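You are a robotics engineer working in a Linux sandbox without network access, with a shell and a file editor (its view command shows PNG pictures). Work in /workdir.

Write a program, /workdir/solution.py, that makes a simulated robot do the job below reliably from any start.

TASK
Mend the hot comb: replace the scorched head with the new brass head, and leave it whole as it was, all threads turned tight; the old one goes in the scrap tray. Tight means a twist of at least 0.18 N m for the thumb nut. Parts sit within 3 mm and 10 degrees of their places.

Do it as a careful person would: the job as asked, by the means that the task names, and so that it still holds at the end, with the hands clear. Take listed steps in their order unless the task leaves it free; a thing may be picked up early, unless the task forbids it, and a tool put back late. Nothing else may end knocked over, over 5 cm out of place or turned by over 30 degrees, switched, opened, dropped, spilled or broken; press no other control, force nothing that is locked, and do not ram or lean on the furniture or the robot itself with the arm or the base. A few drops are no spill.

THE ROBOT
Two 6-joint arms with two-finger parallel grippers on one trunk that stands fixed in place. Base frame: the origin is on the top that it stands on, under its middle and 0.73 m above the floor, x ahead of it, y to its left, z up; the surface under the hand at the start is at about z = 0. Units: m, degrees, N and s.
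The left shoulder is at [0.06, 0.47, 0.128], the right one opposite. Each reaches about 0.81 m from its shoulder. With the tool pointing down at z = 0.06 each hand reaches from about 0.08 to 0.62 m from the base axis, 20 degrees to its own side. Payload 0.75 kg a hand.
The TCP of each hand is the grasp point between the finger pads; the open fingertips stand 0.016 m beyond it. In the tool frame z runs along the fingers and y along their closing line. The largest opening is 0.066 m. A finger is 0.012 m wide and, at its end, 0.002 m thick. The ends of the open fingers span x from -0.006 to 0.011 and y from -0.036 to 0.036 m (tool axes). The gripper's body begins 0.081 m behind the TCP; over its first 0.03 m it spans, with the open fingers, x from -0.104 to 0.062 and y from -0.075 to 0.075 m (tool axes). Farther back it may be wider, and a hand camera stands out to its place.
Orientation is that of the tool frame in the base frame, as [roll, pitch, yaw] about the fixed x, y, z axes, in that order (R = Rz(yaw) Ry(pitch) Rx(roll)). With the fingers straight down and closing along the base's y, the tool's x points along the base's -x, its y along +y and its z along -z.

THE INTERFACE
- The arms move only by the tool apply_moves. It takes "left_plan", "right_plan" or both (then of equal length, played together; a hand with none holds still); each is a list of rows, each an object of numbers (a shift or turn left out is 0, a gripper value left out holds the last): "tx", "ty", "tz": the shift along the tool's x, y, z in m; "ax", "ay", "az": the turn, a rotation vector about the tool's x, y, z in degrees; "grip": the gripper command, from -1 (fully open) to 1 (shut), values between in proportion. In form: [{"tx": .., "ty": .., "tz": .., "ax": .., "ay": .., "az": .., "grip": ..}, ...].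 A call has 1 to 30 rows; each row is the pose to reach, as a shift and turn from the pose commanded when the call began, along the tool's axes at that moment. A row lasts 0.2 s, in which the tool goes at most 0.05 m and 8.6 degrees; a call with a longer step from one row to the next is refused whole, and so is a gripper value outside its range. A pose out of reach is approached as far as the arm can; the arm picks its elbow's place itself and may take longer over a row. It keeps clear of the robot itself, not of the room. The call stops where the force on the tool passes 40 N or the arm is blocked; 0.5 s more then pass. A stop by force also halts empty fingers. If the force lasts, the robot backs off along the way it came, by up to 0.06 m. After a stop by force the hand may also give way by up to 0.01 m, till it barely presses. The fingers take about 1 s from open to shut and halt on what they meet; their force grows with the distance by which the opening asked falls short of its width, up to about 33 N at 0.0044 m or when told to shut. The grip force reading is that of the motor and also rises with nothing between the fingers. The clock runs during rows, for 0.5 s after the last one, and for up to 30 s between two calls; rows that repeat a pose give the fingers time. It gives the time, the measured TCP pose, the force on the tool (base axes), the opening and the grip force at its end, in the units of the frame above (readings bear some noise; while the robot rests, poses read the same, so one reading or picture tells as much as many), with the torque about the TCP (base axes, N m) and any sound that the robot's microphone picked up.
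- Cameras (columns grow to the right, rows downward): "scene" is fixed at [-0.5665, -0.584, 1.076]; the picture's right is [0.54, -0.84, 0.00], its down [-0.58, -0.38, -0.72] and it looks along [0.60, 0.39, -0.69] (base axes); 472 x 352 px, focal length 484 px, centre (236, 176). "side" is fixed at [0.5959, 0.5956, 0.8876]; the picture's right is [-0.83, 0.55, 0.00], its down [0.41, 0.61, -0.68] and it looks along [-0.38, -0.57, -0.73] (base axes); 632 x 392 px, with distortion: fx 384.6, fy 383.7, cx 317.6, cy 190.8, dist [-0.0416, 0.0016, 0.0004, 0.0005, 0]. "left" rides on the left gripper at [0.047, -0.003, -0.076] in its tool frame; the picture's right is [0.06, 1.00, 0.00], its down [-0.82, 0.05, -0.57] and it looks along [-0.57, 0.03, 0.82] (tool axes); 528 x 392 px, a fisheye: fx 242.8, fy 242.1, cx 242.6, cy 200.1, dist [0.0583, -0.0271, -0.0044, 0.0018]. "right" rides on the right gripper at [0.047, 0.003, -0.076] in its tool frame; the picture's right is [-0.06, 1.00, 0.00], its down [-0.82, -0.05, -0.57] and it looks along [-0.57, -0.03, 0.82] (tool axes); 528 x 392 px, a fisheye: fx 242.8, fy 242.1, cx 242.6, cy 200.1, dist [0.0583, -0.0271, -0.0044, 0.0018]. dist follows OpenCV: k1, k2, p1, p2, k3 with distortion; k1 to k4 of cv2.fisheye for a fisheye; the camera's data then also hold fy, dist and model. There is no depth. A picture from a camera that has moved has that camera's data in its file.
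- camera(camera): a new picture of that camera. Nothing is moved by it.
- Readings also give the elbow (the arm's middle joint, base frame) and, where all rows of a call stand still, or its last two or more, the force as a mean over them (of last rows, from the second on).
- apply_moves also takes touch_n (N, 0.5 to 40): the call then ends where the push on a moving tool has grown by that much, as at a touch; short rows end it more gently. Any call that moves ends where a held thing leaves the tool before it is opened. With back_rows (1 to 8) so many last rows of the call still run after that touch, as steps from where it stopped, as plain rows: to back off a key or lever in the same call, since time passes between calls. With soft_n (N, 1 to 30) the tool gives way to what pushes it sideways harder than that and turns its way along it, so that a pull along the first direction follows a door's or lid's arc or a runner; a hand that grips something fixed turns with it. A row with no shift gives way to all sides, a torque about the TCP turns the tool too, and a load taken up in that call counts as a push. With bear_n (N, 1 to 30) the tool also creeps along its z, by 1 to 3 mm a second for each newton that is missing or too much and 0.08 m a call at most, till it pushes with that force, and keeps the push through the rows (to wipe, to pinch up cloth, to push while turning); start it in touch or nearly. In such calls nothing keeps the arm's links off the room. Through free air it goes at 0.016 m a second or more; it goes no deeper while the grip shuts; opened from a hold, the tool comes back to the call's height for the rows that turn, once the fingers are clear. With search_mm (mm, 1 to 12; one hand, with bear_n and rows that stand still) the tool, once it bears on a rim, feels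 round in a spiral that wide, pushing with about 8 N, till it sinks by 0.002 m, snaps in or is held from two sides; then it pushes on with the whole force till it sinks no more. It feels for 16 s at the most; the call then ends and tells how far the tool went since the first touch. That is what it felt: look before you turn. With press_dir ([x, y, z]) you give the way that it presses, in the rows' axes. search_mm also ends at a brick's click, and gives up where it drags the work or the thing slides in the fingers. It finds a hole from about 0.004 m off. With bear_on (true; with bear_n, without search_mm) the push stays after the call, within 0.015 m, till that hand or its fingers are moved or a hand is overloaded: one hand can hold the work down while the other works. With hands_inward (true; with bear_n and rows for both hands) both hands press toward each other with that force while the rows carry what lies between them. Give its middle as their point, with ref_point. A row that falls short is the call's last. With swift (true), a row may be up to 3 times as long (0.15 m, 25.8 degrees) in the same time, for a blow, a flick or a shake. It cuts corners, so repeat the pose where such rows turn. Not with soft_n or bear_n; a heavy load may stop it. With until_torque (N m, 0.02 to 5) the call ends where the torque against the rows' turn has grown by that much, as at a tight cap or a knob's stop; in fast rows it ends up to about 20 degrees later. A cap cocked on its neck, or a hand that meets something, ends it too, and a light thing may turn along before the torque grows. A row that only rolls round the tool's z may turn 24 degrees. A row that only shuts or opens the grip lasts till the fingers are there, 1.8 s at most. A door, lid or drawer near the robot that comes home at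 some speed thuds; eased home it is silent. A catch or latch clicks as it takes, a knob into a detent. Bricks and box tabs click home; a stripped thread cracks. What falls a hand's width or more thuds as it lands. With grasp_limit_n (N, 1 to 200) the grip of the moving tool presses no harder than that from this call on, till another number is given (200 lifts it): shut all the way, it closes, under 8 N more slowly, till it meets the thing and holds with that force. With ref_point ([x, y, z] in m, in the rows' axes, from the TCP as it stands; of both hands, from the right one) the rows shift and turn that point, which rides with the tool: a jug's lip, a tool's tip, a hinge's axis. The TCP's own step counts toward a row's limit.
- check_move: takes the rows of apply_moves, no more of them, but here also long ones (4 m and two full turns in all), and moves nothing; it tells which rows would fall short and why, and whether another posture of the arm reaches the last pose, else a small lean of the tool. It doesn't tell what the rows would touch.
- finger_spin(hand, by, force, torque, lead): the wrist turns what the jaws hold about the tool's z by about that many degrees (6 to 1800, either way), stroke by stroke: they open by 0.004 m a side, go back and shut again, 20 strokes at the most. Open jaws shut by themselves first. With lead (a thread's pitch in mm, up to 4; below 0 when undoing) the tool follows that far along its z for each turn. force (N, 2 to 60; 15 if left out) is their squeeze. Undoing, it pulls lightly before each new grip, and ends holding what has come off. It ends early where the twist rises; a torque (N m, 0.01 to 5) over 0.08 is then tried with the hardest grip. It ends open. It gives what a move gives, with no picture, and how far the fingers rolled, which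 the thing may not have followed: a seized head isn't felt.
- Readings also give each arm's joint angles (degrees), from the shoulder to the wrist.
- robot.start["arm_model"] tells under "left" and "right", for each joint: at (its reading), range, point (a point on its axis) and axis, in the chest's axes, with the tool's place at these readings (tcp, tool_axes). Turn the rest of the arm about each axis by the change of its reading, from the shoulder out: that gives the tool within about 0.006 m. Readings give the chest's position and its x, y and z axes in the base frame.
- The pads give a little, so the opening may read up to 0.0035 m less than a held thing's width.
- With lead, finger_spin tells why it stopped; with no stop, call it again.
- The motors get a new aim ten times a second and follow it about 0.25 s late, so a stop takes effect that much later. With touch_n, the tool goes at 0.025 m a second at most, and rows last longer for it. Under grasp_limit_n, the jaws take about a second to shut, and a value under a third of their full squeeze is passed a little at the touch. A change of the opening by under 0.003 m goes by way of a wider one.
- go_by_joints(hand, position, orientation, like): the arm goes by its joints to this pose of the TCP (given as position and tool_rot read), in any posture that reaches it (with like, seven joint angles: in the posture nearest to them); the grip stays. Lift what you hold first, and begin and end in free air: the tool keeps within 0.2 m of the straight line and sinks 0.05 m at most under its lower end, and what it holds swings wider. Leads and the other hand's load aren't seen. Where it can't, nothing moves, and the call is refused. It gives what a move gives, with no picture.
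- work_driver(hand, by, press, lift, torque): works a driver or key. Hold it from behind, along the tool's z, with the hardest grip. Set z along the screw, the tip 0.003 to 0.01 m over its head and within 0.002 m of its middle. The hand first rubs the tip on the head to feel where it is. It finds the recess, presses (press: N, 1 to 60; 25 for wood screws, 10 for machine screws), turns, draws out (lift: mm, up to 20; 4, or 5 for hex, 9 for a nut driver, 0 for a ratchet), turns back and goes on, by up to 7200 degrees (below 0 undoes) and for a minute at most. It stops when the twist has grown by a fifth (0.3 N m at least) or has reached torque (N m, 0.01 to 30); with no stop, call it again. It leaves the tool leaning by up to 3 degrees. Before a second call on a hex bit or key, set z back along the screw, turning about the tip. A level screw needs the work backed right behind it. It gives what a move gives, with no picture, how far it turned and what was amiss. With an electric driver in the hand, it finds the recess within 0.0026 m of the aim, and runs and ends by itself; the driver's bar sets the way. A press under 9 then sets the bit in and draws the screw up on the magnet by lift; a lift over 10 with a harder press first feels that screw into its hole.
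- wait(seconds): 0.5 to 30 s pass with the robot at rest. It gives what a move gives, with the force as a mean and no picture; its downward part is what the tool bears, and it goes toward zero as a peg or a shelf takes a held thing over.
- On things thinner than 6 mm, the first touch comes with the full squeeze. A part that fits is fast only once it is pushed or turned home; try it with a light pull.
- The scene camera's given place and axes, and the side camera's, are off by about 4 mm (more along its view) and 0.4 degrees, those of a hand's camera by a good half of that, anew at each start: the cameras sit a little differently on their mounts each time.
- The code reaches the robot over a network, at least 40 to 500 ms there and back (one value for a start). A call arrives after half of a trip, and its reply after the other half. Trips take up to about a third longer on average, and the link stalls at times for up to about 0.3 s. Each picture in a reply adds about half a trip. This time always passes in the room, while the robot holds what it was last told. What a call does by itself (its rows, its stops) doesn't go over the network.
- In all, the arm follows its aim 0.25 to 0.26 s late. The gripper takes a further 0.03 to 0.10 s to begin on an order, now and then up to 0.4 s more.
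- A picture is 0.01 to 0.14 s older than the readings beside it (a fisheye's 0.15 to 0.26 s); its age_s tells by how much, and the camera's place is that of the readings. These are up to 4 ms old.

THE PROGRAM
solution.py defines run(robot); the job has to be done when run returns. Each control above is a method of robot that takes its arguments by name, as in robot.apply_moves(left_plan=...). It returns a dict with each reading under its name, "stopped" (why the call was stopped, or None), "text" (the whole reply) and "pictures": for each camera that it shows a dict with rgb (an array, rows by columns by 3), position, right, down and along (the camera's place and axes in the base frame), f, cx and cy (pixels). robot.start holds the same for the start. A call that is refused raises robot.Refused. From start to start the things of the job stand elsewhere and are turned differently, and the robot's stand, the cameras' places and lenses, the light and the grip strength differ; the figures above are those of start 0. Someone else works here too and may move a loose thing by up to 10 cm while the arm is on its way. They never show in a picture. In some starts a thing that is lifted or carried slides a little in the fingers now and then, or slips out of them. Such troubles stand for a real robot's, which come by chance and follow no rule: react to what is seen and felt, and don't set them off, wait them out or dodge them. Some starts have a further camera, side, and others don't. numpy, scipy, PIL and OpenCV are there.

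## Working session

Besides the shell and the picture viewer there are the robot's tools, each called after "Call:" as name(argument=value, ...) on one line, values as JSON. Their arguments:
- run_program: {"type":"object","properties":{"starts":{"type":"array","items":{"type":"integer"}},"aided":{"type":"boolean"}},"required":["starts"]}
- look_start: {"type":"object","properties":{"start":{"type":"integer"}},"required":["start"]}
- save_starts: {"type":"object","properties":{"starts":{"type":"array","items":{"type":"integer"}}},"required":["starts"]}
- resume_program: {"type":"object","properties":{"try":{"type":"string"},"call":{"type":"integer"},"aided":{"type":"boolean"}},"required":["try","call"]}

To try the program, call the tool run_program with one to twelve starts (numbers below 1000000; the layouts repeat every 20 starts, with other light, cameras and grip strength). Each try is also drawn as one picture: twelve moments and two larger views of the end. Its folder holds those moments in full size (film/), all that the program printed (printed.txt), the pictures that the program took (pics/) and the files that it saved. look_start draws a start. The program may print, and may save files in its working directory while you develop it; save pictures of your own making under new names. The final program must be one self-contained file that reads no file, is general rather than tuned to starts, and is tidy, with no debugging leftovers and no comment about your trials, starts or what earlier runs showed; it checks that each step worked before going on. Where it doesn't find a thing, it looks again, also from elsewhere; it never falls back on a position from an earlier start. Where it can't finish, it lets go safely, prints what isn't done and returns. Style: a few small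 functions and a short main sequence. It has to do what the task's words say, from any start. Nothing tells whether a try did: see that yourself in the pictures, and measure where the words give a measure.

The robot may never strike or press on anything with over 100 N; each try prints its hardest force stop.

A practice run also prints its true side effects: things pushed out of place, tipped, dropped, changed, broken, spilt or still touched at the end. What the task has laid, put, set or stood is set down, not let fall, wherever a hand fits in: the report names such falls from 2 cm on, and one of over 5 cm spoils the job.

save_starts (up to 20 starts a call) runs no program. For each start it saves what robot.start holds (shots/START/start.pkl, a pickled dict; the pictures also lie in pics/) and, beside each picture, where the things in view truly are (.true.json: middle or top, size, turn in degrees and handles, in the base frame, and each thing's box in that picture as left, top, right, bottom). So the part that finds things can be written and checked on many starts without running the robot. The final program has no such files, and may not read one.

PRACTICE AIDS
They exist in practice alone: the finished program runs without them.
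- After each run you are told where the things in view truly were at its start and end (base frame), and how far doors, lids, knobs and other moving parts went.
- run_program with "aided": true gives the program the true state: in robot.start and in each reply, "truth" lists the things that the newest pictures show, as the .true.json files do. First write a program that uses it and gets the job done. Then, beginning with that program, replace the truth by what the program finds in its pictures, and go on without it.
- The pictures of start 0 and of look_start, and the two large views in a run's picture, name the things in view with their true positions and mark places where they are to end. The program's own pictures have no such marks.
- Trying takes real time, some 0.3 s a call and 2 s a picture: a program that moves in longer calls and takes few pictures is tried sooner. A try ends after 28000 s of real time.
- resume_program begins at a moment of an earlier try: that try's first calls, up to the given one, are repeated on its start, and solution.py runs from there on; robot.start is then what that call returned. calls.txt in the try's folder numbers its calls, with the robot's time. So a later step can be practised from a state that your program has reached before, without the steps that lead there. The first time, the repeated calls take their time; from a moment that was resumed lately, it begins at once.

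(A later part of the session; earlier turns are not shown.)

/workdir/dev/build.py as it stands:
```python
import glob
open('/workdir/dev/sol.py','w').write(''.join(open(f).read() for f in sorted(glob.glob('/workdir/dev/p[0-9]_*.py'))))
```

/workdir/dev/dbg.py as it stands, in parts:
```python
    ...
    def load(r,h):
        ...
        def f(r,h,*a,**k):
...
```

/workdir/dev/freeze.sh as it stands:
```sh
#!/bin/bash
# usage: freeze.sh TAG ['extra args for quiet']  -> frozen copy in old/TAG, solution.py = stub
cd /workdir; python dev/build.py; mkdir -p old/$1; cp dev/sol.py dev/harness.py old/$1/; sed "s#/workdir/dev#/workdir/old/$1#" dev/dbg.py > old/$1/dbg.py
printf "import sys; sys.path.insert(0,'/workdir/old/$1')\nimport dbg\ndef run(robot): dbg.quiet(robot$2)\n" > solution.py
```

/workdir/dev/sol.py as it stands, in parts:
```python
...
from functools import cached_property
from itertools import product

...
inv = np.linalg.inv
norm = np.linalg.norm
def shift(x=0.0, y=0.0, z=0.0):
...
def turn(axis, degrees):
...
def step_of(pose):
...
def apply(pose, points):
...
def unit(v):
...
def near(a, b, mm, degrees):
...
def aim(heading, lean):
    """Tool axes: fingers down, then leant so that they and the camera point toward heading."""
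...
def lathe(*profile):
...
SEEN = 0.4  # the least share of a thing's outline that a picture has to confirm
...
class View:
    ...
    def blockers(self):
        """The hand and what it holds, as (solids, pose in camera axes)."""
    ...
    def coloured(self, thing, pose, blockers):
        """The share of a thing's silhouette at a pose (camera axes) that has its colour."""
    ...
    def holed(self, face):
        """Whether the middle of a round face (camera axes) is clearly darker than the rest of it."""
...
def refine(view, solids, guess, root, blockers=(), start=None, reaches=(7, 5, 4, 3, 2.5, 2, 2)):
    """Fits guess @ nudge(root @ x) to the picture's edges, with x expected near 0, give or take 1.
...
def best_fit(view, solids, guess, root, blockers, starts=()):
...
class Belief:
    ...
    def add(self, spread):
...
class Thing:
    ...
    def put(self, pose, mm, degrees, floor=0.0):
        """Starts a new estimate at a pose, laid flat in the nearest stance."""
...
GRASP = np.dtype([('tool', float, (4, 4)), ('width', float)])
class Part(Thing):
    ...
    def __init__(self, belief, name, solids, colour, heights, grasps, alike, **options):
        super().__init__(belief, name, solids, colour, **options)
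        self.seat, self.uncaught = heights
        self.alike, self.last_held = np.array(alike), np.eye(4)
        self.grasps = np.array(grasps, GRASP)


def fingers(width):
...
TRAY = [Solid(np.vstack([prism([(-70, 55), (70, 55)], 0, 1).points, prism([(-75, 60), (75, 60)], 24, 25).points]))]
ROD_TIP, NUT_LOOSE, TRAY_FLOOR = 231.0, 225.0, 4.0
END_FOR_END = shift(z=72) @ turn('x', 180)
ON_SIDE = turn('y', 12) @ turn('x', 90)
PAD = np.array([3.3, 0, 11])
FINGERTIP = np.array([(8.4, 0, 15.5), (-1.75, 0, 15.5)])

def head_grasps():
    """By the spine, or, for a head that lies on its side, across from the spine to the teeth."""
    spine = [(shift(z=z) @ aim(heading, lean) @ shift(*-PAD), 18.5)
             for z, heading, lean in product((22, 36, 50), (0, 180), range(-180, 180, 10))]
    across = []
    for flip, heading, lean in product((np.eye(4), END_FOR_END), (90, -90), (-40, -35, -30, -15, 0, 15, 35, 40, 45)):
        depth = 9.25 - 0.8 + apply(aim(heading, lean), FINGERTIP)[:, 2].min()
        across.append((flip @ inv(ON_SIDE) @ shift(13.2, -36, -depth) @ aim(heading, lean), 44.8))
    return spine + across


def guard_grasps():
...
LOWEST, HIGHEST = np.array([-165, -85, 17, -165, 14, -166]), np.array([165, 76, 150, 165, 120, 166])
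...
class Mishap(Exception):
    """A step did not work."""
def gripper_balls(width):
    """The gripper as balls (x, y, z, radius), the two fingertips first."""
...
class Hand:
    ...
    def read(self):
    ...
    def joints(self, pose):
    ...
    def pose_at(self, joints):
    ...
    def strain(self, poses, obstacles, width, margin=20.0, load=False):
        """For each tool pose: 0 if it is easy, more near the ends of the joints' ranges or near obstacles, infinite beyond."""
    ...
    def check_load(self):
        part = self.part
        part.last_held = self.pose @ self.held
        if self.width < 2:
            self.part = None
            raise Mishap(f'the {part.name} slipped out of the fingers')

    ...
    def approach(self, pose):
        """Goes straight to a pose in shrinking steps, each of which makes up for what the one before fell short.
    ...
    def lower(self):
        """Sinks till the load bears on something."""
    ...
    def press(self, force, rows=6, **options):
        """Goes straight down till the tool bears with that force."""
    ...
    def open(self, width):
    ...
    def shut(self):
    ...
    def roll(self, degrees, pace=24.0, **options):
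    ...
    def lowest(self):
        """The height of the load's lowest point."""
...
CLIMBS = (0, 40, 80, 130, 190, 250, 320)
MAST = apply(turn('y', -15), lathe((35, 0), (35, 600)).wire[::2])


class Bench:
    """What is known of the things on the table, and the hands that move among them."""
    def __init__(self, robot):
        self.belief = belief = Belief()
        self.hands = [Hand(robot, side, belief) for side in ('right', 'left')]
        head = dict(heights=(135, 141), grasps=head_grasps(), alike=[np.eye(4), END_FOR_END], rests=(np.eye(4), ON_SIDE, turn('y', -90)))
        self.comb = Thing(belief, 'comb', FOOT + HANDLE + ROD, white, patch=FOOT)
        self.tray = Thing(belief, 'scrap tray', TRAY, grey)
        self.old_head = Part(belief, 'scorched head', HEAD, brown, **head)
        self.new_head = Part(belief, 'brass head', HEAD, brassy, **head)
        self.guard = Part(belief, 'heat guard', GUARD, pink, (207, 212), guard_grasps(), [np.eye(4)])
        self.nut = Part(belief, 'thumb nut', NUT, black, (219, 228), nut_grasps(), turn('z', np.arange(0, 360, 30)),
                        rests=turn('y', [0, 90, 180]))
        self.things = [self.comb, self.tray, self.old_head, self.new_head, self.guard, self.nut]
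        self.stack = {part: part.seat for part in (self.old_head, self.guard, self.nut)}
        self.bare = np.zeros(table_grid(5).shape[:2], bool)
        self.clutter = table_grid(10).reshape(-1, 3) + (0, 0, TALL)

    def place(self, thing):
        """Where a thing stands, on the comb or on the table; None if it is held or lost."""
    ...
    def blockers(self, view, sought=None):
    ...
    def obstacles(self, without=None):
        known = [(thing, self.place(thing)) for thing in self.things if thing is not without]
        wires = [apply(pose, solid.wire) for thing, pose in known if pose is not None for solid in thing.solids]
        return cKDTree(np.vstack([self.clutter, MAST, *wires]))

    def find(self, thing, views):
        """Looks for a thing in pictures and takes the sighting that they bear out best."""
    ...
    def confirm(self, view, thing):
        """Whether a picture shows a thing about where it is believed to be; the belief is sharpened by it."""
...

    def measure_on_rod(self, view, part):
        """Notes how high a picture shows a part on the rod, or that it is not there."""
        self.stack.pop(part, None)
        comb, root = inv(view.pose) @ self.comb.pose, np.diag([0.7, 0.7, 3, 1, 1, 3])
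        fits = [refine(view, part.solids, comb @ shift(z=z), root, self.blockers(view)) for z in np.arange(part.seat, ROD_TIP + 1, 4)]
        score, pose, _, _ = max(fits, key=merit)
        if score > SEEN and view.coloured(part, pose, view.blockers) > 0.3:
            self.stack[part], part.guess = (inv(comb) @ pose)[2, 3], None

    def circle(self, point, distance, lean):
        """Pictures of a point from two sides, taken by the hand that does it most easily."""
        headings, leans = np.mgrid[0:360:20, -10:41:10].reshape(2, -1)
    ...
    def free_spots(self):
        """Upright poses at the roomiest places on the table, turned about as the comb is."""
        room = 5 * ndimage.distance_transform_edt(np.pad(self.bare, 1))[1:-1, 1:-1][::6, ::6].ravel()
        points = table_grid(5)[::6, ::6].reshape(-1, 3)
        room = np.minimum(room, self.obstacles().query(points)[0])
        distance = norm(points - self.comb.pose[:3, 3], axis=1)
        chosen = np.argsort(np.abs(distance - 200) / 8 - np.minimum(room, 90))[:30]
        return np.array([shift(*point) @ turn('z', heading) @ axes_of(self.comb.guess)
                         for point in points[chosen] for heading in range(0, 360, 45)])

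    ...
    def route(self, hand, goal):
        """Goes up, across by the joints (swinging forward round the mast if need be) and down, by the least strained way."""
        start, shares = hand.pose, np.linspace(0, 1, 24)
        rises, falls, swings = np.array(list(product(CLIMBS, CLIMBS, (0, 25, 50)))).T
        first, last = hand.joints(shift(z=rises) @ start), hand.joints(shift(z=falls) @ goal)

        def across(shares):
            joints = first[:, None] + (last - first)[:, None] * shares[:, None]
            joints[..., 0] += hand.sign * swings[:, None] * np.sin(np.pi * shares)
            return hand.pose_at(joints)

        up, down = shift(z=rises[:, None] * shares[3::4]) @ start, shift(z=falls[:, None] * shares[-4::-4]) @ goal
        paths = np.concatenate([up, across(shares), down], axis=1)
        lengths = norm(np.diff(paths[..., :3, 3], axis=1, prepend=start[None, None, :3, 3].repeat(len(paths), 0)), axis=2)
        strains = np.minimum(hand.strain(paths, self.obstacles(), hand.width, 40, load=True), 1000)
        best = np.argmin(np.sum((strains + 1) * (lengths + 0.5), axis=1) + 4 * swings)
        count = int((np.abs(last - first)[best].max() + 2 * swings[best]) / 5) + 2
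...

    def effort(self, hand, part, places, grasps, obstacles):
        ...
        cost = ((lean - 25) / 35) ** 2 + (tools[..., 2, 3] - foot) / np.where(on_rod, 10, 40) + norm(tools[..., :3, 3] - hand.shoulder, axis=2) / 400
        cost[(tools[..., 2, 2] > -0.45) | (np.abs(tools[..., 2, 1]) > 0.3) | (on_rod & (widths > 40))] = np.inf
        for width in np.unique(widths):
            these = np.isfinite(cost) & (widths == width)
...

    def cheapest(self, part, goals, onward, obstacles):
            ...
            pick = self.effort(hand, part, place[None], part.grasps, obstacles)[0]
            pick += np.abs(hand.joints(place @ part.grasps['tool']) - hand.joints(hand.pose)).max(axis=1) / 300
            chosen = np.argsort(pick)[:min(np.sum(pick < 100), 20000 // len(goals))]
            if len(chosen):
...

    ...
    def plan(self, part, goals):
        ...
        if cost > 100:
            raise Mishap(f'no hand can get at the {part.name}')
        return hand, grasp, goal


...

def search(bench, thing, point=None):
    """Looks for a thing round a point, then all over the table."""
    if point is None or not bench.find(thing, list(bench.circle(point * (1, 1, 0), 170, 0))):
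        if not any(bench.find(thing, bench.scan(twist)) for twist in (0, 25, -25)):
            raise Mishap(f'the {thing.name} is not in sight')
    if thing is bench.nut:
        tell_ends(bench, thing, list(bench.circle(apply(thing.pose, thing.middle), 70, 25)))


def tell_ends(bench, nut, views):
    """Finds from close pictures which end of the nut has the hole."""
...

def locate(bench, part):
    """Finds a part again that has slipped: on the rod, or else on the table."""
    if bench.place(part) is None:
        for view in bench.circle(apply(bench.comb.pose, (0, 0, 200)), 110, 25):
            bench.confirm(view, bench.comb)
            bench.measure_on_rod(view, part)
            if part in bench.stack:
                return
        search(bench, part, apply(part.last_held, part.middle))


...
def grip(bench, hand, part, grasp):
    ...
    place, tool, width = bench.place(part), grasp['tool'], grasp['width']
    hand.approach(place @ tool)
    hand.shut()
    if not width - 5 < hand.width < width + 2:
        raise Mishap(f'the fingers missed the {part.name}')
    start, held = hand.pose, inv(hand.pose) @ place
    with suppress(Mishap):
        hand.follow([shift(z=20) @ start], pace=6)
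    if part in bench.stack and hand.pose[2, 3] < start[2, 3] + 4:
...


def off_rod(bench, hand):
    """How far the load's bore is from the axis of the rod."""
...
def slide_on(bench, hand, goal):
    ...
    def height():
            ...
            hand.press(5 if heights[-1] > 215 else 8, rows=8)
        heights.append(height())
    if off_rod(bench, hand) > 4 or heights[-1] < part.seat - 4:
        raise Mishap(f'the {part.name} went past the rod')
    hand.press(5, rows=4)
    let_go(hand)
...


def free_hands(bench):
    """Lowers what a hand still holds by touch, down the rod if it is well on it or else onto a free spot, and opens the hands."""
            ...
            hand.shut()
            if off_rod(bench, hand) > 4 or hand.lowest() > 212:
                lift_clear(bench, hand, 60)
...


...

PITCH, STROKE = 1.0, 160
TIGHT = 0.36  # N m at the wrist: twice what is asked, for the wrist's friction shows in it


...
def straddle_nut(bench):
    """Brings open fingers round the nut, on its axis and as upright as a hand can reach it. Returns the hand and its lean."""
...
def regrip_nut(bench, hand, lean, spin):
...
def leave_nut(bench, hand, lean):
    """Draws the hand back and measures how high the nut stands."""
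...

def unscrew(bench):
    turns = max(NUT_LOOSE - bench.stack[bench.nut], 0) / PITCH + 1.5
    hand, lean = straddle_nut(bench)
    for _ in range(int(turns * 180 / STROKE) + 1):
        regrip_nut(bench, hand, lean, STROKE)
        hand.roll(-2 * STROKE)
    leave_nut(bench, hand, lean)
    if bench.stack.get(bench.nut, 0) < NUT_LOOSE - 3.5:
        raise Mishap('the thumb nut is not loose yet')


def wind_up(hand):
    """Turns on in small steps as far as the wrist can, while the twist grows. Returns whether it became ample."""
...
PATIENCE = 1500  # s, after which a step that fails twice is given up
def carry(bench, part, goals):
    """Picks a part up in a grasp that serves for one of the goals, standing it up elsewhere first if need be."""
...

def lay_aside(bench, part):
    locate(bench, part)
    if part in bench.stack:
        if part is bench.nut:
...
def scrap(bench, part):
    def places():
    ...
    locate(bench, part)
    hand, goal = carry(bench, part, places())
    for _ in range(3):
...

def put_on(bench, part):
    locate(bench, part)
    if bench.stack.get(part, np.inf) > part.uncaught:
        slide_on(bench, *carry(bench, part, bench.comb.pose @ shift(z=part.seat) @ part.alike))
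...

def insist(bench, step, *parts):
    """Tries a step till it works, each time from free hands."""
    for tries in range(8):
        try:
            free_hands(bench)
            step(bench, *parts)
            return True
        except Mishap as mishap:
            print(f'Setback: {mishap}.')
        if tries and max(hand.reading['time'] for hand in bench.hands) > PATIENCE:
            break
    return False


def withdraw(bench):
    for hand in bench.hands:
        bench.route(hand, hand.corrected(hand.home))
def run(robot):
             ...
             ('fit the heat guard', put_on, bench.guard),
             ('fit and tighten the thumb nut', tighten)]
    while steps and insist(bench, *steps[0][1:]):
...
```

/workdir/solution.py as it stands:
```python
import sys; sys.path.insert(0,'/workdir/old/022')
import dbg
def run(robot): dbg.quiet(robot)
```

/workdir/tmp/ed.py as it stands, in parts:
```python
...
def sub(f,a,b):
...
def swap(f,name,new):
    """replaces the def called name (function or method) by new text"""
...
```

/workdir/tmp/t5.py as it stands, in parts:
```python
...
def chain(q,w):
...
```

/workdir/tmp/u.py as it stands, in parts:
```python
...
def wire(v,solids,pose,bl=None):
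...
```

```bash
cd /workdir; sleep 45; cat > tmp/m1.py <<'E'
import sys,pickle
sys.path.insert(0,'/workdir/old/022')
import sol,numpy as np
from sol import *
for s in sys.argv[1:]:
  for n,blob,truth in pickle.load(open(f'/workdir/runs/022_start{s}/mor.pkl','rb')):
    out=[]
    for variant in (0,1):
        b,view,part=pickle.loads(blob)
        if variant:
            b.stack.pop(part,None); ok=b.confirm(view,b.comb)
        b.stack.pop(part,None)
        comb, root = inv(view.pose) @ b.comb.pose, np.diag([0.7, 0.7, 3, 1, 1, 3])
        fits = [refine(view, part.solids, comb @ shift(z=z), root, b.blockers(view)) for z in np.arange(part.seat, ROD_TIP + 1, 4)]
        score, pose, _, _ = max(fits, key=merit)
        out.append('z %.1f xy %s sc %.2f col %.2f'%((inv(comb)@pose)[2,3],(inv(comb)@pose)[:2,3].round(1),score,view.coloured(part,pose,view.blockers)))
    print(s,n,part.name,truth[part.name]['centre'][2],out,ok)
E
python tmp/m1.py 120 135
```

```text
120 83 thumb nut 0.235 ['z 226.6 xy [-0.3 -0.5] sc 0.64 col 0.73', 'z 225.2 xy [-0.  -0.3] sc 0.68 col 0.74'] True
120 218 brass head 0.007 ['z 195.9 xy [-0.1  0. ] sc 0.15 col 0.00', 'z 195.9 xy [-0.1  0. ] sc 0.15 col 0.00'] True
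120 221 brass head 0.007 ['z 137.6 xy [ 0.2 -0.1] sc 0.11 col 0.00', 'z 137.7 xy [ 0.2 -0.1] sc 0.12 col 0.00'] True
120 305 brass head 0.171 ['z 230.1 xy [0.1 0.3] sc 0.66 col 0.00', 'z 226.8 xy [0.1 0.2] sc 0.63 col 0.00'] True
120 308 brass head 0.171 ['z 136.3 xy [ 0.4 -0.6] sc 0.91 col 0.85', 'z 136.3 xy [ 0.4 -0.6] sc 0.91 col 0.85'] True
120 356 heat guard 0.213 ['z 208.1 xy [0.2 0.9] sc 0.77 col 0.90', 'z 207.8 xy [0.2 0.7] sc 0.77 col 0.90'] True
120 402 thumb nut 0.235 ['z 226.6 xy [-0.1 -0.3] sc 0.68 col 0.72', 'z 226.4 xy [-0.  -0.3] sc 0.69 col 0.72'] True
120 454 thumb nut 0.229 ['z 221.9 xy [-0.1 -0. ] sc 0.71 col 0.66', 'z 220.9 xy [ 0.  -0.3] sc 0.71 col 0.66'] True
120 478 thumb nut 0.229 ['z 223.1 xy [-0.1 -0.4] sc 0.66 col 0.67', 'z 221.1 xy [ 0.  -0.4] sc 0.65 col 0.68'] True
120 505 thumb nut 0.229 ['z 223.0 xy [-0.2 -0.3] sc 0.66 col 0.66', 'z 221.2 xy [ 0.  -0.3] sc 0.67 col 0.66'] True
135 82 thumb nut 0.235 ['z 224.5 xy [-0.3 -0. ] sc 0.59 col 0.74', 'z 225.2 xy [-0.1 -0. ] sc 0.58 col 0.74'] True
135 219 brass head 0.171 ['z 135.9 xy [ 0.1 -0.7] sc 0.71 col 0.64', 'z 135.9 xy [ 0.2 -0.5] sc 0.71 col 0.64'] True
135 262 heat guard 0.213 ['z 207.5 xy [ 0.2 -0.2] sc 0.73 col 0.91', 'z 207.9 xy [ 0.1 -0.1] sc 0.73 col 0.91'] True
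135 303 thumb nut 0.235 ['z 226.1 xy [-0.1  0. ] sc 0.57 col 0.70', 'z 226.2 xy [-0.1  0.1] sc 0.56 col 0.70'] True
135 354 thumb nut 0.229 ['z 220.7 xy [-0.2 -0.4] sc 0.56 col 0.66', 'z 219.5 xy [-0.2 -0.2] sc 0.58 col 0.66'] True
```

```bash
cd /workdir; cat > dev/exp1.py <<'E'
import sys; sys.path.insert(0,'/workdir/dev')
from sol import *
def run(robot):
    b=Bench(robot); h=b.hands[0]
    def rows(poses): return [dict(zip(('tx','ty','tz','ax','ay','az'),map(float,np.divide(step_of(inv(h.read)@p),[1000]*3+[1]*3)))) for p in poses]
    first=True
    for lean in (0,35):
      for bear in (0,45,90):
        for hd in (0,90,180,-90):
            out=[]
            for d in (130,160,190,220,250):
                p=shift(h.shoulder[0]+d*np.cos(np.radians(bear)),h.shoulder[1]+d*np.sin(np.radians(bear)),18)@aim(bear+hd,lean)
                J=h.joints(p); ok=((J>LOWEST)&(J<HIGHEST)).all()
                if not ok: out.append('-'); continue
                js=h.joints(h.read)+(h.joints(shift(z=120)@p)-h.joints(h.read))*np.linspace(0,1,6)[1:,None]
                r=robot.check_move(right_plan=rows([*h.pose_at(js),shift(z=60)@p,shift(z=30)@p,p]))
                t=r['text']
                B=apply(p,gripper_balls(50)[:,:3]); gap=(norm(B[:,:2]-h.shoulder[:2],axis=1)-gripper_balls(50)[:,3])[B[:,2]<200].min()
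                short='short' in t or 'meet' in t
                if short and first: print(t[:500]); first=False
                out.append('%s%.0f/e%.0f'%('X' if short else 'ok',gap,J[2]))
            print(lean,bear,hd,' '.join(out))
    print(t[:300])
    t0=h.reading['time']; print(h.roll(-160)); 
    for o in ({},dict(bear_n=3),dict(bear_n=3,until_torque=0.1)):
        t0=h.reading['time']; s=h.spin; print(o,h.roll(-320 if s>0 else 320,**o),h.reading['time']-t0,h.spin,h.read[:3,3])
E
cp dev/exp1.py solution.py
```

```text
(no output)
```

Call:
run_program(starts=[7], aided=true)

```text
start 7: the program ran to its end; ended at 46 s after 79 calls; force stops 0; side effects: none; picture: runs/023_start7/film.png
truly, at the start (base frame, m): brass head middle [0.132, -0.204, 0.036], turned -149.0 degrees; heat guard middle [0.244, -0.098, 0.213], turned -100.0 degrees; thumb nut middle [0.246, -0.085, 0.229], turned -100.0 degrees; scorched head middle [0.244, -0.098, 0.171], turned -100.0 degrees; scrap top [0.301, 0.159, 0.004], turned -100.0 degrees; black hair swatch middle [0.262, 0.339, 0.009], turned 176.0 degrees; peg block middle [0.212, -0.272, 0.017], turned -100.0 degrees; scrap tray middle [0.301, 0.159, 0.013], turned -100.0 degrees
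truly, at the end (base frame, m): brass head middle [0.132, -0.204, 0.036], turned -149.0 degrees; heat guard middle [0.244, -0.098, 0.213], turned -100.0 degrees; thumb nut middle [0.246, -0.085, 0.229], turned -100.0 degrees; scorched head middle [0.244, -0.098, 0.171], turned -100.0 degrees; scrap top [0.301, 0.159, 0.004], turned -100.0 degrees; black hair swatch middle [0.262, 0.339, 0.009], turned 176.0 degrees; peg block middle [0.212, -0.272, 0.017], turned -100.0 degrees; scrap tray middle [0.301, 0.159, 0.013], turned -100.0 degrees
right hand would fall short: row 8 (row 8: the arm would meet the robot's body; short by 0.027 m and 0.0 degrees; no clear posture reaches the last pose from here; it does with the tool turned by [-11.0, 11.0, 0.0] degrees about the base axes)
0 0 0 X61/e150 ok91/e145 ok121/e139 ok151/e134 ok181/e128
0 0 90 X50/e150 X80/e145 ok110/e139 ok140/e134 ok170/e128
0 0 180 - - - - -
0 0 -90 X50/e150 X80/e145 ok110/e139 ok140/e134 ok170/e128
0 45 0 X61/e150 ok91/e145 ok121/e139 ok151/e134 ok181/e128
0 45 90 X50/e150 X80/e145 ok110/e139 ok140/e134 ok170/e128
0 45 180 - - - - -
0 45 -90 X50/e150 X80/e145 ok110/e139 ok140/e134 ok170/e128
0 90 0 X61/e150 ok91/e145 ok121/e139 ok151/e134 ok181/e128
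0 90 90 X50/e150 X80/e145 ok110/e139 ok140/e134 ok170/e128
0 90 180 - - - - -
0 90 -90 X50/e150 X80/e145 ok110/e139 ok140/e134 ok170/e128
35 0 0 - - - - -
35 0 90 X67/e145 X93/e141 ok120/e136 ok148/e130 ok177/e125
35 0 180 - - - - -
35 0 -90 X67/e145 X93/e141 ok120/e136 ok148/e130 ok177/e125
35 45 0 - - - - -
35 45 90 X67/e145 X93/e141 ok120/e136 ok148/e130 ok177/e125
35 45 180 - - - - -
35 45 -90 X67/e145 X93/e141 ok120/e136 ok148/e130 ok177/e125
35 90 0 - - - - -
35 90 90 X67/e145 X93/e141 ok120/e136 ok148/e130 ok177/e125
35 90 180 - - - - -
35 90 -90 X67/e145 X93/e141 ok120/e136 ok148/e130 ok177/e125
every row is in reach
None
{} None 3.6000000000000014 175.1366498192869 [ 259.7 -240.9  390.2]
{'bear_n': 3} None 3.700000000000003 -144.0312811635192 [ 262.  -239.6  370.7]
{'bear_n': 3, 'until_torque': 0.1} None 3.6999999999999957 175.03342966594928 [ 261.7 -239.4  353.4]
```

```bash
cd /workdir/tmp; python - <<'E'
from ed import *
# --- routes keep wider clear; arm bases are obstacles; free spots keep away from them
sub(B,"""        strains = np.minimum(hand.strain(paths, self.obstacles(), hand.width, 40, load=True), 1000)
        best = np.argmin(np.sum((strains + 1) * (lengths + 0.5), axis=1) + 4 * swings)""",
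"""        strains = np.minimum(hand.strain(paths, self.obstacles(), hand.width, 50, load=True), 1000)
        best = np.argmin(np.sum((8 * strains + 1) * (lengths + 0.5), axis=1) + 4 * swings)""")
sub(B,"""MAST = apply(turn('y', -15), lathe((35, 0), (35, 600)).wire[::2])
""","""MAST = apply(turn('y', -15), lathe((35, 0), (35, 600)).wire[::2])
ARM_BASE = lathe((100, -128), (100, 0)).wire[::2]
""")
sub(B,"np.vstack([self.clutter, MAST, *wires])","np.vstack([self.clutter, MAST, *wires, *(ARM_BASE + hand.shoulder for hand in self.hands)])")
sub(B,"""        room = np.minimum(room, self.obstacles().query(points)[0])
""","""        room = np.min([room, self.obstacles().query(points)[0], *(norm(points - hand.shoulder, axis=1) - 230 for hand in self.hands)], axis=0)
""")
# --- measure on the rod
swap(B,'measure_on_rod','''
    def measure_on_rod(self, view, part):
        """Notes how high a picture shows a part on the rod, or that it is not there."""
        self.stack.pop(part, None)
        self.confirm(view, self.comb)
        comb, root = inv(view.pose) @ self.comb.pose, np.diag([0.7, 0.7, 3, 1, 1, 3])
        fits = [refine(view, part.solids, comb @ shift(z=z), root, self.blockers(view)) for z in np.arange(part.seat, ROD_TIP + 1, 4)]
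        fits = [fit for fit in fits if fit[0] > SEEN and view.coloured(part, fit[1], view.blockers) > 0.3]
        if fits:
            self.stack[part] = (inv(comb) @ max(fits, key=merit)[1])[2, 3]
''')
# --- grasps that were tried cost more
sub(B,"""            pick += np.abs(hand.joints(place @ part.grasps['tool']) - hand.joints(hand.pose)).max(axis=1) / 300
""","""            tools = place @ part.grasps['tool']
            pick += np.abs(hand.joints(tools) - hand.joints(hand.pose)).max(axis=1) / 300
            pick += sum(5 * np.exp(-np.sum(np.square((tools - tried) / (1, 1, 1, 25)), axis=(1, 2))) for tried in part.tried)
""")
sub(B,"""            raise Mishap(f'no hand can get at the {part.name}')
""","""            part.guess = None
            raise Mishap(f'no hand can get at the {part.name}')
        part.tried.append(self.place(part) @ grasp['tool'])
""")
sub(T,"self.alike, self.last_held = np.array(alike), np.eye(4)","self.alike, self.last_held, self.tried = np.array(alike), None, []")
sub(H,"part.last_held = self.pose @ self.held","part.last_held = apply(self.pose @ self.held, part.middle)")
# --- across grasp: tilted so that the finger at the teeth touches the table first
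swap(T,'head_grasps','''
def head_grasps():
    """By the spine, or, for a head that lies on its side, across from the spine to the teeth, with the finger there a little lower."""
    spine = [(shift(z=z) @ aim(heading, lean) @ shift(*-PAD), 18.5)
             for z, heading, lean in product((22, 36, 50), (0, 180), range(-180, 180, 10))]
    across = []
    for flip, heading, lean in product((np.eye(4), END_FOR_END), (90, -90), (-40, -35, -30, -15, 0, 15, 35, 40, 45)):
        depth = 5.5 + apply(aim(heading, lean), FINGERTIP)[:, 2].min()
        across.append((flip @ inv(ON_SIDE) @ shift(13.2, -36, -depth) @ turn('y', 5) @ aim(heading, lean), ACROSS))
    return spine + across
''')
sub(T,"PAD = np.array([3.3, 0, 11])","ACROSS = 44.8\nPAD = np.array([3.3, 0, 11])")
sub(B,"(on_rod & (widths > 40))","(on_rod & (widths == ACROSS))")
swap(J,'search','''
def search(bench, thing, point=None):
    """Looks for a thing round a point, then all over the table."""
    nearby = [] if point is None else [list(bench.circle(point * (1, 1, 0), 170, 0))]
    for views in chain(nearby, map(bench.scan, (0, 25, -25))):
        if bench.find(thing, views) and (not isinstance(thing, Part) or inspect(bench, thing)):
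            return
    thing.guess = None
    raise Mishap(f'the {thing.name} is not in sight')
''')
swap(J,'tell_ends','''
def inspect(bench, part):
    """Whether close pictures bear out a sighting. They also show which end of the nut has the hole."""
    views = list(bench.circle(apply(part.pose, part.middle), 45 + part.size, 25))
    part.put(part.pose, 4, 15)
    if not any([bench.confirm(view, part) for view in views]) and not bench.find(part, views):
        return False
    if part is bench.nut:
        ends = [part.pose, part.pose @ shift(z=2 * part.middle[2]) @ turn('x', 180)]
        view, end = min(product(views, (0, 1)), key=lambda pair: unit((inv(ends[pair[1]]) @ pair[0].pose)[:3, 3])[2])
        face = best_fit(view, part.solids, inv(view.pose) @ ends[end], 3 * np.eye(6), view.blockers)[1]
        part.put(ends[end if view.holed(face) else 1 - end], 4, 5)
    return True
''')
sub(G,"from itertools import product","from itertools import chain, product")
swap(J,'locate','''
def locate(bench, part):
    """Finds a part again that is not known to be on the table: on the rod, or else wherever it has fallen."""
    if part.guess is None:
        for view in bench.circle(apply(bench.comb.pose, (0, 0, 200)), 110, 25):
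            bench.measure_on_rod(view, part)
            if part in bench.stack:
                return
        search(bench, part, part.last_held)
''')
sub(J,"""    hand.approach(place @ tool)
    hand.shut()
""","""    hand.approach(place @ tool)
    if not near(hand.pose, place @ tool, 8, 8):
        raise Mishap(f'the hand could not get to the {part.name}')
    if width == ACROSS:
        hand.press(3, rows=4)
    hand.shut()
""")
sub(J,"""        heights.append(height())
    if off_rod(bench, hand) > 4 or heights[-1] < part.seat - 4:
        raise Mishap(f'the {part.name} went past the rod')
""","""        heights.append(height())
        if off_rod(bench, hand) > 5 or heights[-1] < part.seat - 4:
            raise Mishap(f'the {part.name} missed the rod')
""")
sub(J,"if off_rod(bench, hand) > 4 or hand.lowest() > 212:","if off_rod(bench, hand) > 5 or hand.lowest() > 212:")
swap(J,'unscrew','''
def unscrew(bench):
    """Undoes the nut and leaves it on the stud. The last strokes bear down, so as not to lift it off."""
    turns = max(NUT_LOOSE - bench.stack[bench.nut], 0) / PITCH + 1.5
    hand, lean = straddle_nut(bench)
    for to_come in range(int(turns * 180 / STROKE), -1, -1):
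        regrip_nut(bench, hand, lean, STROKE)
        hand.roll(-2 * STROKE, **({'bear_n': 2} if to_come < 2 else {}))
    leave_nut(bench, hand, lean)
    if bench.stack.get(bench.nut, 0) < NUT_RAISED:
        raise Mishap('the thumb nut is not loose yet')
''')
swap(J,'tighten','''
def tighten(bench, nut):
    """Puts the nut on, bears down till its thread has caught, spins it home, and winds it up."""
    put_on(bench, nut)
    hand, lean = straddle_nut(bench)
    for stroke in range(12):
        regrip_nut(bench, hand, lean, -STROKE)
        tight = hand.roll(2 * STROKE, until_torque=0.1, **({} if stroke else {'bear_n': 2})) and wind_up(hand)
        if tight:
            break
    leave_nut(bench, hand, lean)
    if not tight or bench.stack.get(nut, ROD_TIP) > NUT_RAISED:
        raise Mishap('the thumb nut is not tight yet')
''')
sub(J,"PITCH, STROKE = 1.0, 160\n","PITCH, STROKE = 1.0, 160\nNUT_RAISED = (NUT_SEAT + NUT_LOOSE) / 2 + 0.5\n")
sub(T,"ROD_TIP, NUT_LOOSE, TRAY_FLOOR = 231.0, 225.0, 4.0","ROD_TIP, NUT_SEAT, NUT_LOOSE, TRAY_FLOOR = 231.0, 219.0, 225.0, 4.0")
sub(B,"black, (219, 228),","black, (NUT_SEAT, NUT_LOOSE + 3),")
sub(J,"""def lay_aside(bench, part):
    locate(bench, part)
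""","""def lay_aside(bench, part):
""")
sub(J,"""    locate(bench, part)
    hand, goal = carry(bench, part, places())""","""    hand, goal = carry(bench, part, places())""")
sub(J,"""def put_on(bench, part):
    locate(bench, part)
""","""def put_on(bench, part):
""")
swap(J,'insist','''
def insist(bench, step, *parts):
    """Tries a step till it works, each time from free hands, and after a setback with a new look for its part."""
    for tries in range(8):
        try:
            free_hands(bench)
            for part in parts if tries else ():
                locate(bench, part)
            step(bench, *parts)
            return True
        except Mishap as mishap:
            print(f'Setback: {mishap}.')
        if tries and max(hand.reading['time'] for hand in bench.hands) > PATIENCE:
            break
    return False
''')
sub(J,"('fit and tighten the thumb nut', tighten)","('fit and tighten the thumb nut', tighten, bench.nut)")
E
cd ..; python dev/build.py; grep -n "last_held\|guess is None\|guess = None\|\.guess," dev/sol.py
```

```text
438:        self.alike, self.last_held, self.tried = np.array(alike), None, []
654:        part.last_held = apply(self.pose @ self.held, part.middle)
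760:            return None if self.comb.guess is None else self.comb.pose @ shift(z=self.stack[thing])
761:        return None if thing.guess is None else thing.pose
778:        thing.guess, solids, belief = None, self.shape(thing), self.belief
788:                best = total, belief.mean, belief.cov, thing.guess, thing.slot
789:        _, belief.mean, belief.cov, thing.guess, thing.slot = best
936:            part.guess = None
961:    thing.guess = None
993:    if part.guess is None:
998:        search(bench, part, part.last_held)
```

```bash
cd /workdir/tmp; python - <<'E'
from ed import *
sub(J,"""    hand, goal = carry(bench, part, places())""","""    if bench.tray.guess is None:
        search(bench, bench.tray)
    hand, goal = carry(bench, part, places())""")
E
cat > lint.py <<'E'
import sys,dis,builtins,types,re
sys.path.insert(0,'/workdir/dev'); import sol
src=open('/workdir/dev/sol.py').read(); code=compile(src,'sol','exec')
def walk(c):
    yield c
    for k in c.co_consts:
        if isinstance(k,types.CodeType): yield from walk(k)
used=set()
for c in walk(code):
    for i in dis.get_instructions(c):
        if i.opname in('LOAD_GLOBAL','LOAD_NAME','LOAD_ATTR'): used.add(i.argval)
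        if i.opname=='LOAD_GLOBAL' and not hasattr(sol,i.argval) and not hasattr(builtins,i.argval): print('undefined',i.argval,c.co_name)
print('unused',[n for n in list(vars(sol))+re.findall(r'    def (\w+)',src) if n not in used and not n.startswith('__')])
print('lines',src.count('\n'),'longest',max(map(len,src.split('\n'))))
E
cd ..; python dev/build.py; python tmp/lint.py; python - <<'E'
import sys; sys.path.insert(0,'/workdir/dev')
from sol import *
np.set_printoptions(precision=1,suppress=True)
g=np.array(head_grasps(),GRASP); g=g[g['width']==ACROSS][:18]
lie=shift(z=9.25)@ON_SIDE
for t in g['tool'][[2,4,11]]:
    T=lie@t
    for w in (66,44): print(w,[apply(T,f.points[:2]).round(1).tolist() for f in fingers(w)])
E
dev/freeze.sh 024
```

```text
unused ['run', 'across', 'tool', 'height', 'places']
lines 1286 longest 149
66 [[[-20.5, -51.0, 11.7], [-20.9, -42.2, 6.7]], [[45.3, -51.0, 6.0], [44.8, -42.2, 0.9]]]
44 [[[-9.5, -51.0, 10.8], [-10.0, -42.2, 5.7]], [[34.3, -51.0, 6.9], [33.9, -42.2, 1.9]]]
66 [[[-21.0, -44.4, 6.7], [-21.0, -34.2, 6.7]], [[44.7, -44.4, 0.9], [44.7, -34.2, 0.9]]]
44 [[[-10.1, -44.4, 5.7], [-10.1, -34.2, 5.7]], [[33.8, -44.4, 1.9], [33.8, -34.2, 1.9]]]
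66 [[[45.3, -21.0, 6.0], [44.8, -29.8, 0.9]], [[-20.5, -21.0, 11.7], [-20.9, -29.8, 6.7]]]
44 [[[34.3, -21.0, 6.9], [33.9, -29.8, 1.9]], [[-9.5, -21.0, 10.8], [-10.0, -29.8, 5.7]]]
```

Call:
run_program(starts=[140,145,149,159,147,151,153,154,157,158,150,152], aided=true)

```text
start 140: the program ran to its end; ended at 852 s after 441 calls; force stops 0; side effects: none; picture: runs/024_start140/film.png
truly, at the start (base frame, m): brass head middle [0.076, -0.257, 0.007], turned -7.0 degrees; heat guard middle [0.173, -0.027, 0.213], turned -100.0 degrees; thumb nut middle [0.175, -0.015, 0.229], turned -100.0 degrees; scorched head middle [0.173, -0.028, 0.171], turned -100.0 degrees; scrap top [0.23, 0.23, 0.004], turned -100.0 degrees; black hair swatch middle [0.191, 0.41, 0.009], turned 176.0 degrees; leaflet middle [0.422, 0.185, 0.133], turned -105.0 degrees; scrap tray middle [0.23, 0.23, 0.013], turned -100.0 degrees
truly, at the end (base frame, m): brass head middle [0.172, -0.028, 0.171], turned -102.0 degrees; heat guard middle [0.173, -0.027, 0.213], turned -100.0 degrees; thumb nut middle [0.175, -0.015, 0.229], turned 89.0 degrees; scorched head middle [0.222, 0.222, 0.04], turned 7.0 degrees; scrap top [0.23, 0.23, 0.004], turned -100.0 degrees; black hair swatch middle [0.191, 0.41, 0.009], turned 176.0 degrees; leaflet middle [0.422, 0.185, 0.133], turned -105.0 degrees; scrap tray middle [0.23, 0.23, 0.013], turned -100.0 degrees
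The comb is mended.

start 145: the program ran to its end; ended at 900 s after 460 calls; force stops 2, the hardest at 48 N; side effects: none; picture: runs/024_start145/film.png
truly, at the start (base frame, m): brass head middle [0.3, -0.158, 0.007], turned 165.0 degrees; heat guard middle [0.244, -0.098, 0.213], turned -100.0 degrees; thumb nut middle [0.246, -0.085, 0.229], turned -100.0 degrees; scorched head middle [0.244, -0.098, 0.171], turned -100.0 degrees; scrap top [0.301, 0.159, 0.004], turned -100.0 degrees; black hair swatch middle [0.262, 0.339, 0.009], turned 176.0 degrees; peg block middle [0.212, -0.272, 0.017], turned -100.0 degrees; scrap tray middle [0.301, 0.159, 0.013], turned -100.0 degrees; leaflet middle [0.499, 0.144, 0.133], turned -104.0 degrees
truly, at the end (base frame, m): brass head middle [0.242, -0.098, 0.171], turned -106.0 degrees; heat guard middle [0.244, -0.098, 0.213], turned -100.0 degrees; thumb nut middle [0.246, -0.085, 0.229], turned -113.0 degrees; scorched head middle [0.303, 0.155, 0.04], turned -87.0 degrees; scrap top [0.301, 0.159, 0.004], turned -100.0 degrees; black hair swatch middle [0.262, 0.339, 0.009], turned 176.0 degrees; peg block middle [0.212, -0.272, 0.017], turned -100.0 degrees; scrap tray middle [0.301, 0.159, 0.013], turned -100.0 degrees; leaflet middle [0.499, 0.144, 0.133], turned -104.0 degrees
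[178] MISHAP ('the brass head slipped out of the fingers',) 
[293] MISHAP ('stopped in row 6 (left hand): the arm was blocked; the commanded pose is now the measured one',) 
[294] MISHAP ('stopped in row 4 (left hand): the force on the tool passed its limit at 41 N (the readings are from after the stop); the commanded pose is now th
[295] MISHAP ('stopped in row 4 (left hand): the force on the tool passed its limit at 48 N (the readings are from after the stop); the commanded pose is now th
The comb is mended.

start 149: the program ran to its end; ended at 649 s after 384 calls; force stops 0; side effects: none; picture: runs/024_start149/film.png
truly, at the start (base frame, m): brass head middle [0.482, -0.144, 0.007], turned -129.0 degrees; heat guard middle [0.314, 0.043, 0.213], turned -100.0 degrees; thumb nut middle [0.317, 0.056, 0.229], turned -100.0 degrees; scorched head middle [0.314, 0.043, 0.171], turned -100.0 degrees; scrap top [0.372, 0.3, 0.004], turned -100.0 degrees; scrap tray middle [0.372, 0.3, 0.013], turned -100.0 degrees; leaflet middle [0.574, 0.263, 0.133], turned -93.0 degrees
truly, at the end (base frame, m): brass head middle [0.314, 0.043, 0.171], turned -102.0 degrees; heat guard middle [0.315, 0.043, 0.213], turned -100.0 degrees; thumb nut middle [0.317, 0.056, 0.229], turned 166.0 degrees; scorched head middle [0.377, 0.3, 0.04], turned 5.0 degrees; scrap top [0.371, 0.3, 0.004], turned -100.0 degrees; scrap tray middle [0.371, 0.3, 0.013], turned -100.0 degrees; leaflet middle [0.574, 0.263, 0.133], turned -93.0 degrees
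The comb is mended.

start 159: the program ran to its end; ended at 1082 s after 544 calls; force stops 0; side effects: none; picture: runs/024_start159/film.png
truly, at the start (base frame, m): brass head middle [0.138, -0.131, 0.007], turned 40.0 degrees; heat guard middle [0.314, -0.098, 0.213], turned -100.0 degrees; thumb nut middle [0.317, -0.085, 0.229], turned -100.0 degrees; scorched head middle [0.314, -0.098, 0.171], turned -100.0 degrees; scrap top [0.371, 0.159, 0.004], turned -100.0 degrees; black hair swatch middle [0.333, 0.339, 0.009], turned 176.0 degrees; peg block middle [0.212, -0.235, 0.017], turned -72.0 degrees; scrap tray middle [0.371, 0.159, 0.013], turned -100.0 degrees
truly, at the end (base frame, m): brass head middle [0.314, -0.099, 0.171], turned -101.0 degrees; heat guard middle [0.314, -0.097, 0.213], turned -101.0 degrees; thumb nut middle [0.317, -0.085, 0.229], turned -119.0 degrees; scorched head middle [0.371, 0.157, 0.04], turned -85.0 degrees; scrap top [0.372, 0.159, 0.004], turned -100.0 degrees; black hair swatch middle [0.333, 0.339, 0.009], turned 176.0 degrees; peg block middle [0.212, -0.235, 0.017], turned -72.0 degrees
[410] MISHAP ('the thumb nut missed the rod',) 
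The comb is mended.

start 147: the program ran to its end; ended at 942 s after 464 calls; force stops 0; side effects: none; picture: runs/024_start147/film.png
truly, at the start (base frame, m): brass head middle [0.132, -0.204, 0.036], turned -149.0 degrees; heat guard middle [0.244, -0.098, 0.213], turned -100.0 degrees; thumb nut middle [0.246, -0.085, 0.229], turned -100.0 degrees; scorched head middle [0.244, -0.099, 0.171], turned -100.0 degrees; scrap top [0.301, 0.159, 0.004], turned -100.0 degrees; black hair swatch middle [0.262, 0.339, 0.009], turned 176.0 degrees; peg block middle [0.212, -0.272, 0.017], turned -100.0 degrees; scrap tray middle [0.301, 0.159, 0.013], turned -100.0 degrees
truly, at the end (base frame, m): brass head middle [0.244, -0.098, 0.171], turned -101.0 degrees; heat guard middle [0.244, -0.097, 0.213], turned -101.0 degrees; thumb nut middle [0.246, -0.085, 0.229], turned -17.0 degrees; scorched head middle [0.301, 0.154, 0.04], turned -86.0 degrees; scrap top [0.301, 0.159, 0.004], turned -100.0 degrees; black hair swatch middle [0.262, 0.339, 0.009], turned 176.0 degrees; peg block middle [0.212, -0.272, 0.017], turned -100.0 degrees; scrap tray middle [0.301, 0.159, 0.013], turned -100.0 degrees
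[331] MISHAP ('the thumb nut missed the rod',) 
The comb is mended.

start 151: the program ran to its end; ended at 707 s after 394 calls; force stops 0; side effects: none; picture: runs/024_start151/film.png
truly, at the start (base frame, m): brass head middle [0.142, -0.183, 0.036], turned -136.0 degrees; heat guard middle [0.208, 0.008, 0.213], turned -100.0 degrees; thumb nut middle [0.211, 0.021, 0.229], turned -100.0 degrees; scorched head middle [0.208, 0.007, 0.171], turned -100.0 degrees; scrap top [0.265, 0.265, 0.004], turned -100.0 degrees; black hair swatch middle [0.227, 0.445, 0.009], turned 176.0 degrees; scrap tray middle [0.265, 0.265, 0.013], turned -100.0 degrees; leaflet middle [0.467, 0.177, 0.133], turned -110.0 degrees
truly, at the end (base frame, m): brass head middle [0.208, 0.007, 0.171], turned -100.0 degrees; heat guard middle [0.208, 0.008, 0.213], turned -101.0 degrees; thumb nut middle [0.211, 0.021, 0.229], turned -82.0 degrees; scorched head middle [0.269, 0.266, 0.04], turned 6.0 degrees; scrap top [0.265, 0.265, 0.004], turned -100.0 degrees; black hair swatch middle [0.227, 0.445, 0.009], turned 176.0 degrees; scrap tray middle [0.265, 0.265, 0.013], turned -100.0 degrees; leaflet middle [0.467, 0.177, 0.133], turned -110.0 degrees
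The comb is mended.

start 153: the program ran to its end; ended at 725 s after 355 calls; force stops 0; side effects: none; picture: runs/024_start153/film.png
truly, at the start (base frame, m): brass head middle [0.189, -0.231, 0.036], turned 80.0 degrees; heat guard middle [0.173, -0.169, 0.213], turned -100.0 degrees; thumb nut middle [0.175, -0.156, 0.229], turned -100.0 degrees; scorched head middle [0.173, -0.169, 0.171], turned -100.0 degrees; scrap top [0.23, 0.088, 0.004], turned -100.0 degrees; black hair swatch middle [0.191, 0.268, 0.009], turned 176.0 degrees; peg block middle [0.141, -0.343, 0.017], turned -100.0 degrees
truly, at the end (base frame, m): brass head middle [0.173, -0.169, 0.171], turned -100.0 degrees; heat guard middle [0.173, -0.168, 0.213], turned -101.0 degrees; thumb nut middle [0.175, -0.156, 0.229], turned -161.0 degrees; scorched head middle [0.225, 0.091, 0.04], turned -40.0 degrees; scrap top [0.23, 0.088, 0.004], turned -100.0 degrees; black hair swatch middle [0.191, 0.268, 0.009], turned 176.0 degrees; peg block middle [0.141, -0.343, 0.017], turned -100.0 degrees
The comb is mended.

start 154: the program ran to its end; ended at 678 s after 366 calls; force stops 0; side effects: none; picture: runs/024_start154/film.png
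truly, at the start (base frame, m): brass head middle [0.257, -0.179, 0.036], turned -146.0 degrees; heat guard middle [0.173, 0.043, 0.213], turned -100.0 degrees; thumb nut middle [0.175, 0.056, 0.229], turned -100.0 degrees; scorched head middle [0.173, 0.043, 0.171], turned -100.0 degrees; scrap top [0.23, 0.3, 0.004], turned -100.0 degrees; leaflet middle [0.454, 0.269, 0.133], turned -105.0 degrees; scrap tray middle [0.23, 0.3, 0.013], turned -100.0 degrees
truly, at the end (base frame, m): brass head middle [0.173, 0.043, 0.171], turned -101.0 degrees; heat guard middle [0.173, 0.044, 0.213], turned -101.0 degrees; thumb nut middle [0.175, 0.056, 0.229], turned -167.0 degrees; scorched head middle [0.233, 0.303, 0.04], turned 20.0 degrees; scrap top [0.23, 0.3, 0.004], turned -100.0 degrees; leaflet middle [0.454, 0.269, 0.133], turned -105.0 degrees; scrap tray middle [0.23, 0.3, 0.013], turned -100.0 degrees
The comb is mended.

start 157: the program ran to its end; ended at 1323 s after 633 calls; force stops 0; side effects: none; picture: runs/024_start157/film.png
truly, at the start (base frame, m): brass head middle [0.137, -0.082, 0.036], turned 26.0 degrees; heat guard middle [0.208, -0.133, 0.213], turned -100.0 degrees; thumb nut middle [0.211, -0.121, 0.229], turned -100.0 degrees; scorched head middle [0.208, -0.134, 0.171], turned -100.0 degrees; scrap top [0.265, 0.124, 0.004], turned -100.0 degrees; black hair swatch middle [0.227, 0.304, 0.009], turned 176.0 degrees; peg block middle [0.177, -0.307, 0.017], turned -100.0 degrees
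truly, at the end (base frame, m): brass head middle [0.209, -0.134, 0.171], turned -101.0 degrees; heat guard middle [0.209, -0.132, 0.213], turned -101.0 degrees; thumb nut middle [0.211, -0.121, 0.229], turned 108.0 degrees; scorched head middle [0.268, 0.127, 0.04], turned -145.0 degrees; scrap top [0.265, 0.123, 0.004], turned -100.0 degrees; black hair swatch middle [0.227, 0.304, 0.009], turned 176.0 degrees; peg block middle [0.177, -0.307, 0.017], turned -100.0 degrees
[372] MISHAP ('the thumb nut is not in sight',) 
     opt inf     opt inf     opt inf     opt inf     opt inf     opt inf     opt inf[392] MISHAP ('no hand can get at the thumb nut',) 
[500] MISHAP ('the thumb nut is not in sight',) 
The comb is mended.

start 158: the program ran to its end; ended at 747 s after 364 calls; force stops 0; side effects: none; picture: runs/024_start158/film.png
truly, at the start (base frame, m): brass head middle [0.184, 0.012, 0.036], turned 169.0 degrees; heat guard middle [0.208, -0.063, 0.213], turned -100.0 degrees; thumb nut middle [0.211, -0.05, 0.229], turned -100.0 degrees; scorched head middle [0.208, -0.063, 0.171], turned -100.0 degrees; scrap top [0.265, 0.194, 0.004], turned -100.0 degrees; black hair swatch middle [0.227, 0.374, 0.009], turned 176.0 degrees; peg block middle [0.177, -0.237, 0.017], turned -100.0 degrees; scrap tray middle [0.265, 0.194, 0.013], turned -100.0 degrees
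truly, at the end (base frame, m): brass head middle [0.209, -0.063, 0.171], turned -101.0 degrees; heat guard middle [0.208, -0.062, 0.213], turned -101.0 degrees; thumb nut middle [0.211, -0.05, 0.229], turned 74.0 degrees; scorched head middle [0.267, 0.194, 0.04], turned -10.0 degrees; scrap top [0.265, 0.194, 0.004], turned -100.0 degrees; black hair swatch middle [0.227, 0.374, 0.009], turned 176.0 degrees; peg block middle [0.177, -0.237, 0.017], turned -100.0 degrees; scrap tray middle [0.265, 0.194, 0.013], turned -100.0 degrees
The comb is mended.

start 150: the program ran to its end; ended at 754 s after 356 calls; force stops 0; side effects: none; picture: runs/024_start150/film.png
truly, at the start (base frame, m): brass head middle [0.186, -0.182, 0.036], turned -125.0 degrees; heat guard middle [0.138, -0.063, 0.213], turned -100.0 degrees; thumb nut middle [0.14, -0.05, 0.229], turned -100.0 degrees; scorched head middle [0.138, -0.063, 0.171], turned -100.0 degrees; scrap top [0.195, 0.194, 0.004], turned -100.0 degrees; black hair swatch middle [0.156, 0.374, 0.009], turned 176.0 degrees; leaflet middle [0.436, 0.2, 0.133], turned -93.0 degrees; peg block middle [0.243, -0.183, 0.017], turned -83.0 degrees; scrap tray middle [0.195, 0.194, 0.013], turned -100.0 degrees
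truly, at the end (base frame, m): brass head middle [0.138, -0.064, 0.171], turned -100.0 degrees; heat guard middle [0.137, -0.062, 0.213], turned -101.0 degrees; thumb nut middle [0.14, -0.05, 0.229], turned 98.0 degrees; scorched head middle [0.196, 0.195, 0.04], turned -10.0 degrees; scrap top [0.195, 0.194, 0.004], turned -100.0 degrees; black hair swatch middle [0.156, 0.374, 0.009], turned 176.0 degrees; leaflet middle [0.436, 0.2, 0.133], turned -93.0 degrees; peg block middle [0.243, -0.183, 0.017], turned -83.0 degrees; scrap tray middle [0.195, 0.194, 0.013], turned -100.0 degrees
The comb is mended.

start 152: the program ran to its end; ended at 730 s after 397 calls; force stops 1, the hardest at 54 N; side effects: none; picture: runs/024_start152/film.png
truly, at the start (base frame, m): brass head middle [0.05, -0.312, 0.036], turned 168.0 degrees; heat guard middle [0.173, -0.098, 0.213], turned -100.0 degrees; thumb nut middle [0.175, -0.085, 0.229], turned -100.0 degrees; scorched head middle [0.173, -0.099, 0.171], turned -100.0 degrees; scrap top [0.23, 0.159, 0.004], turned -100.0 degrees; black hair swatch middle [0.191, 0.339, 0.009], turned 176.0 degrees; peg block middle [0.141, -0.272, 0.017], turned -100.0 degrees; leaflet middle [0.456, 0.168, 0.133], turned -101.0 degrees
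truly, at the end (base frame, m): brass head middle [0.173, -0.098, 0.171], turned -100.0 degrees; heat guard middle [0.173, -0.097, 0.213], turned -100.0 degrees; thumb nut middle [0.175, -0.085, 0.229], turned -154.0 degrees; scorched head middle [0.23, 0.16, 0.04], turned -26.0 degrees; scrap top [0.23, 0.159, 0.004], turned -100.0 degrees; black hair swatch middle [0.191, 0.339, 0.009], turned 176.0 degrees; peg block middle [0.141, -0.272, 0.017], turned -100.0 degrees; leaflet middle [0.456, 0.168, 0.133], turned -101.0 degrees; scrap tray middle [0.23, 0.159, 0.013], turned -100.0 degrees
[238] MISHAP ('stopped in row 5 (left hand): the force on the tool passed its limit at 54 N (the readings are from after the stop); the commanded pose is now th
The comb is mended.
```

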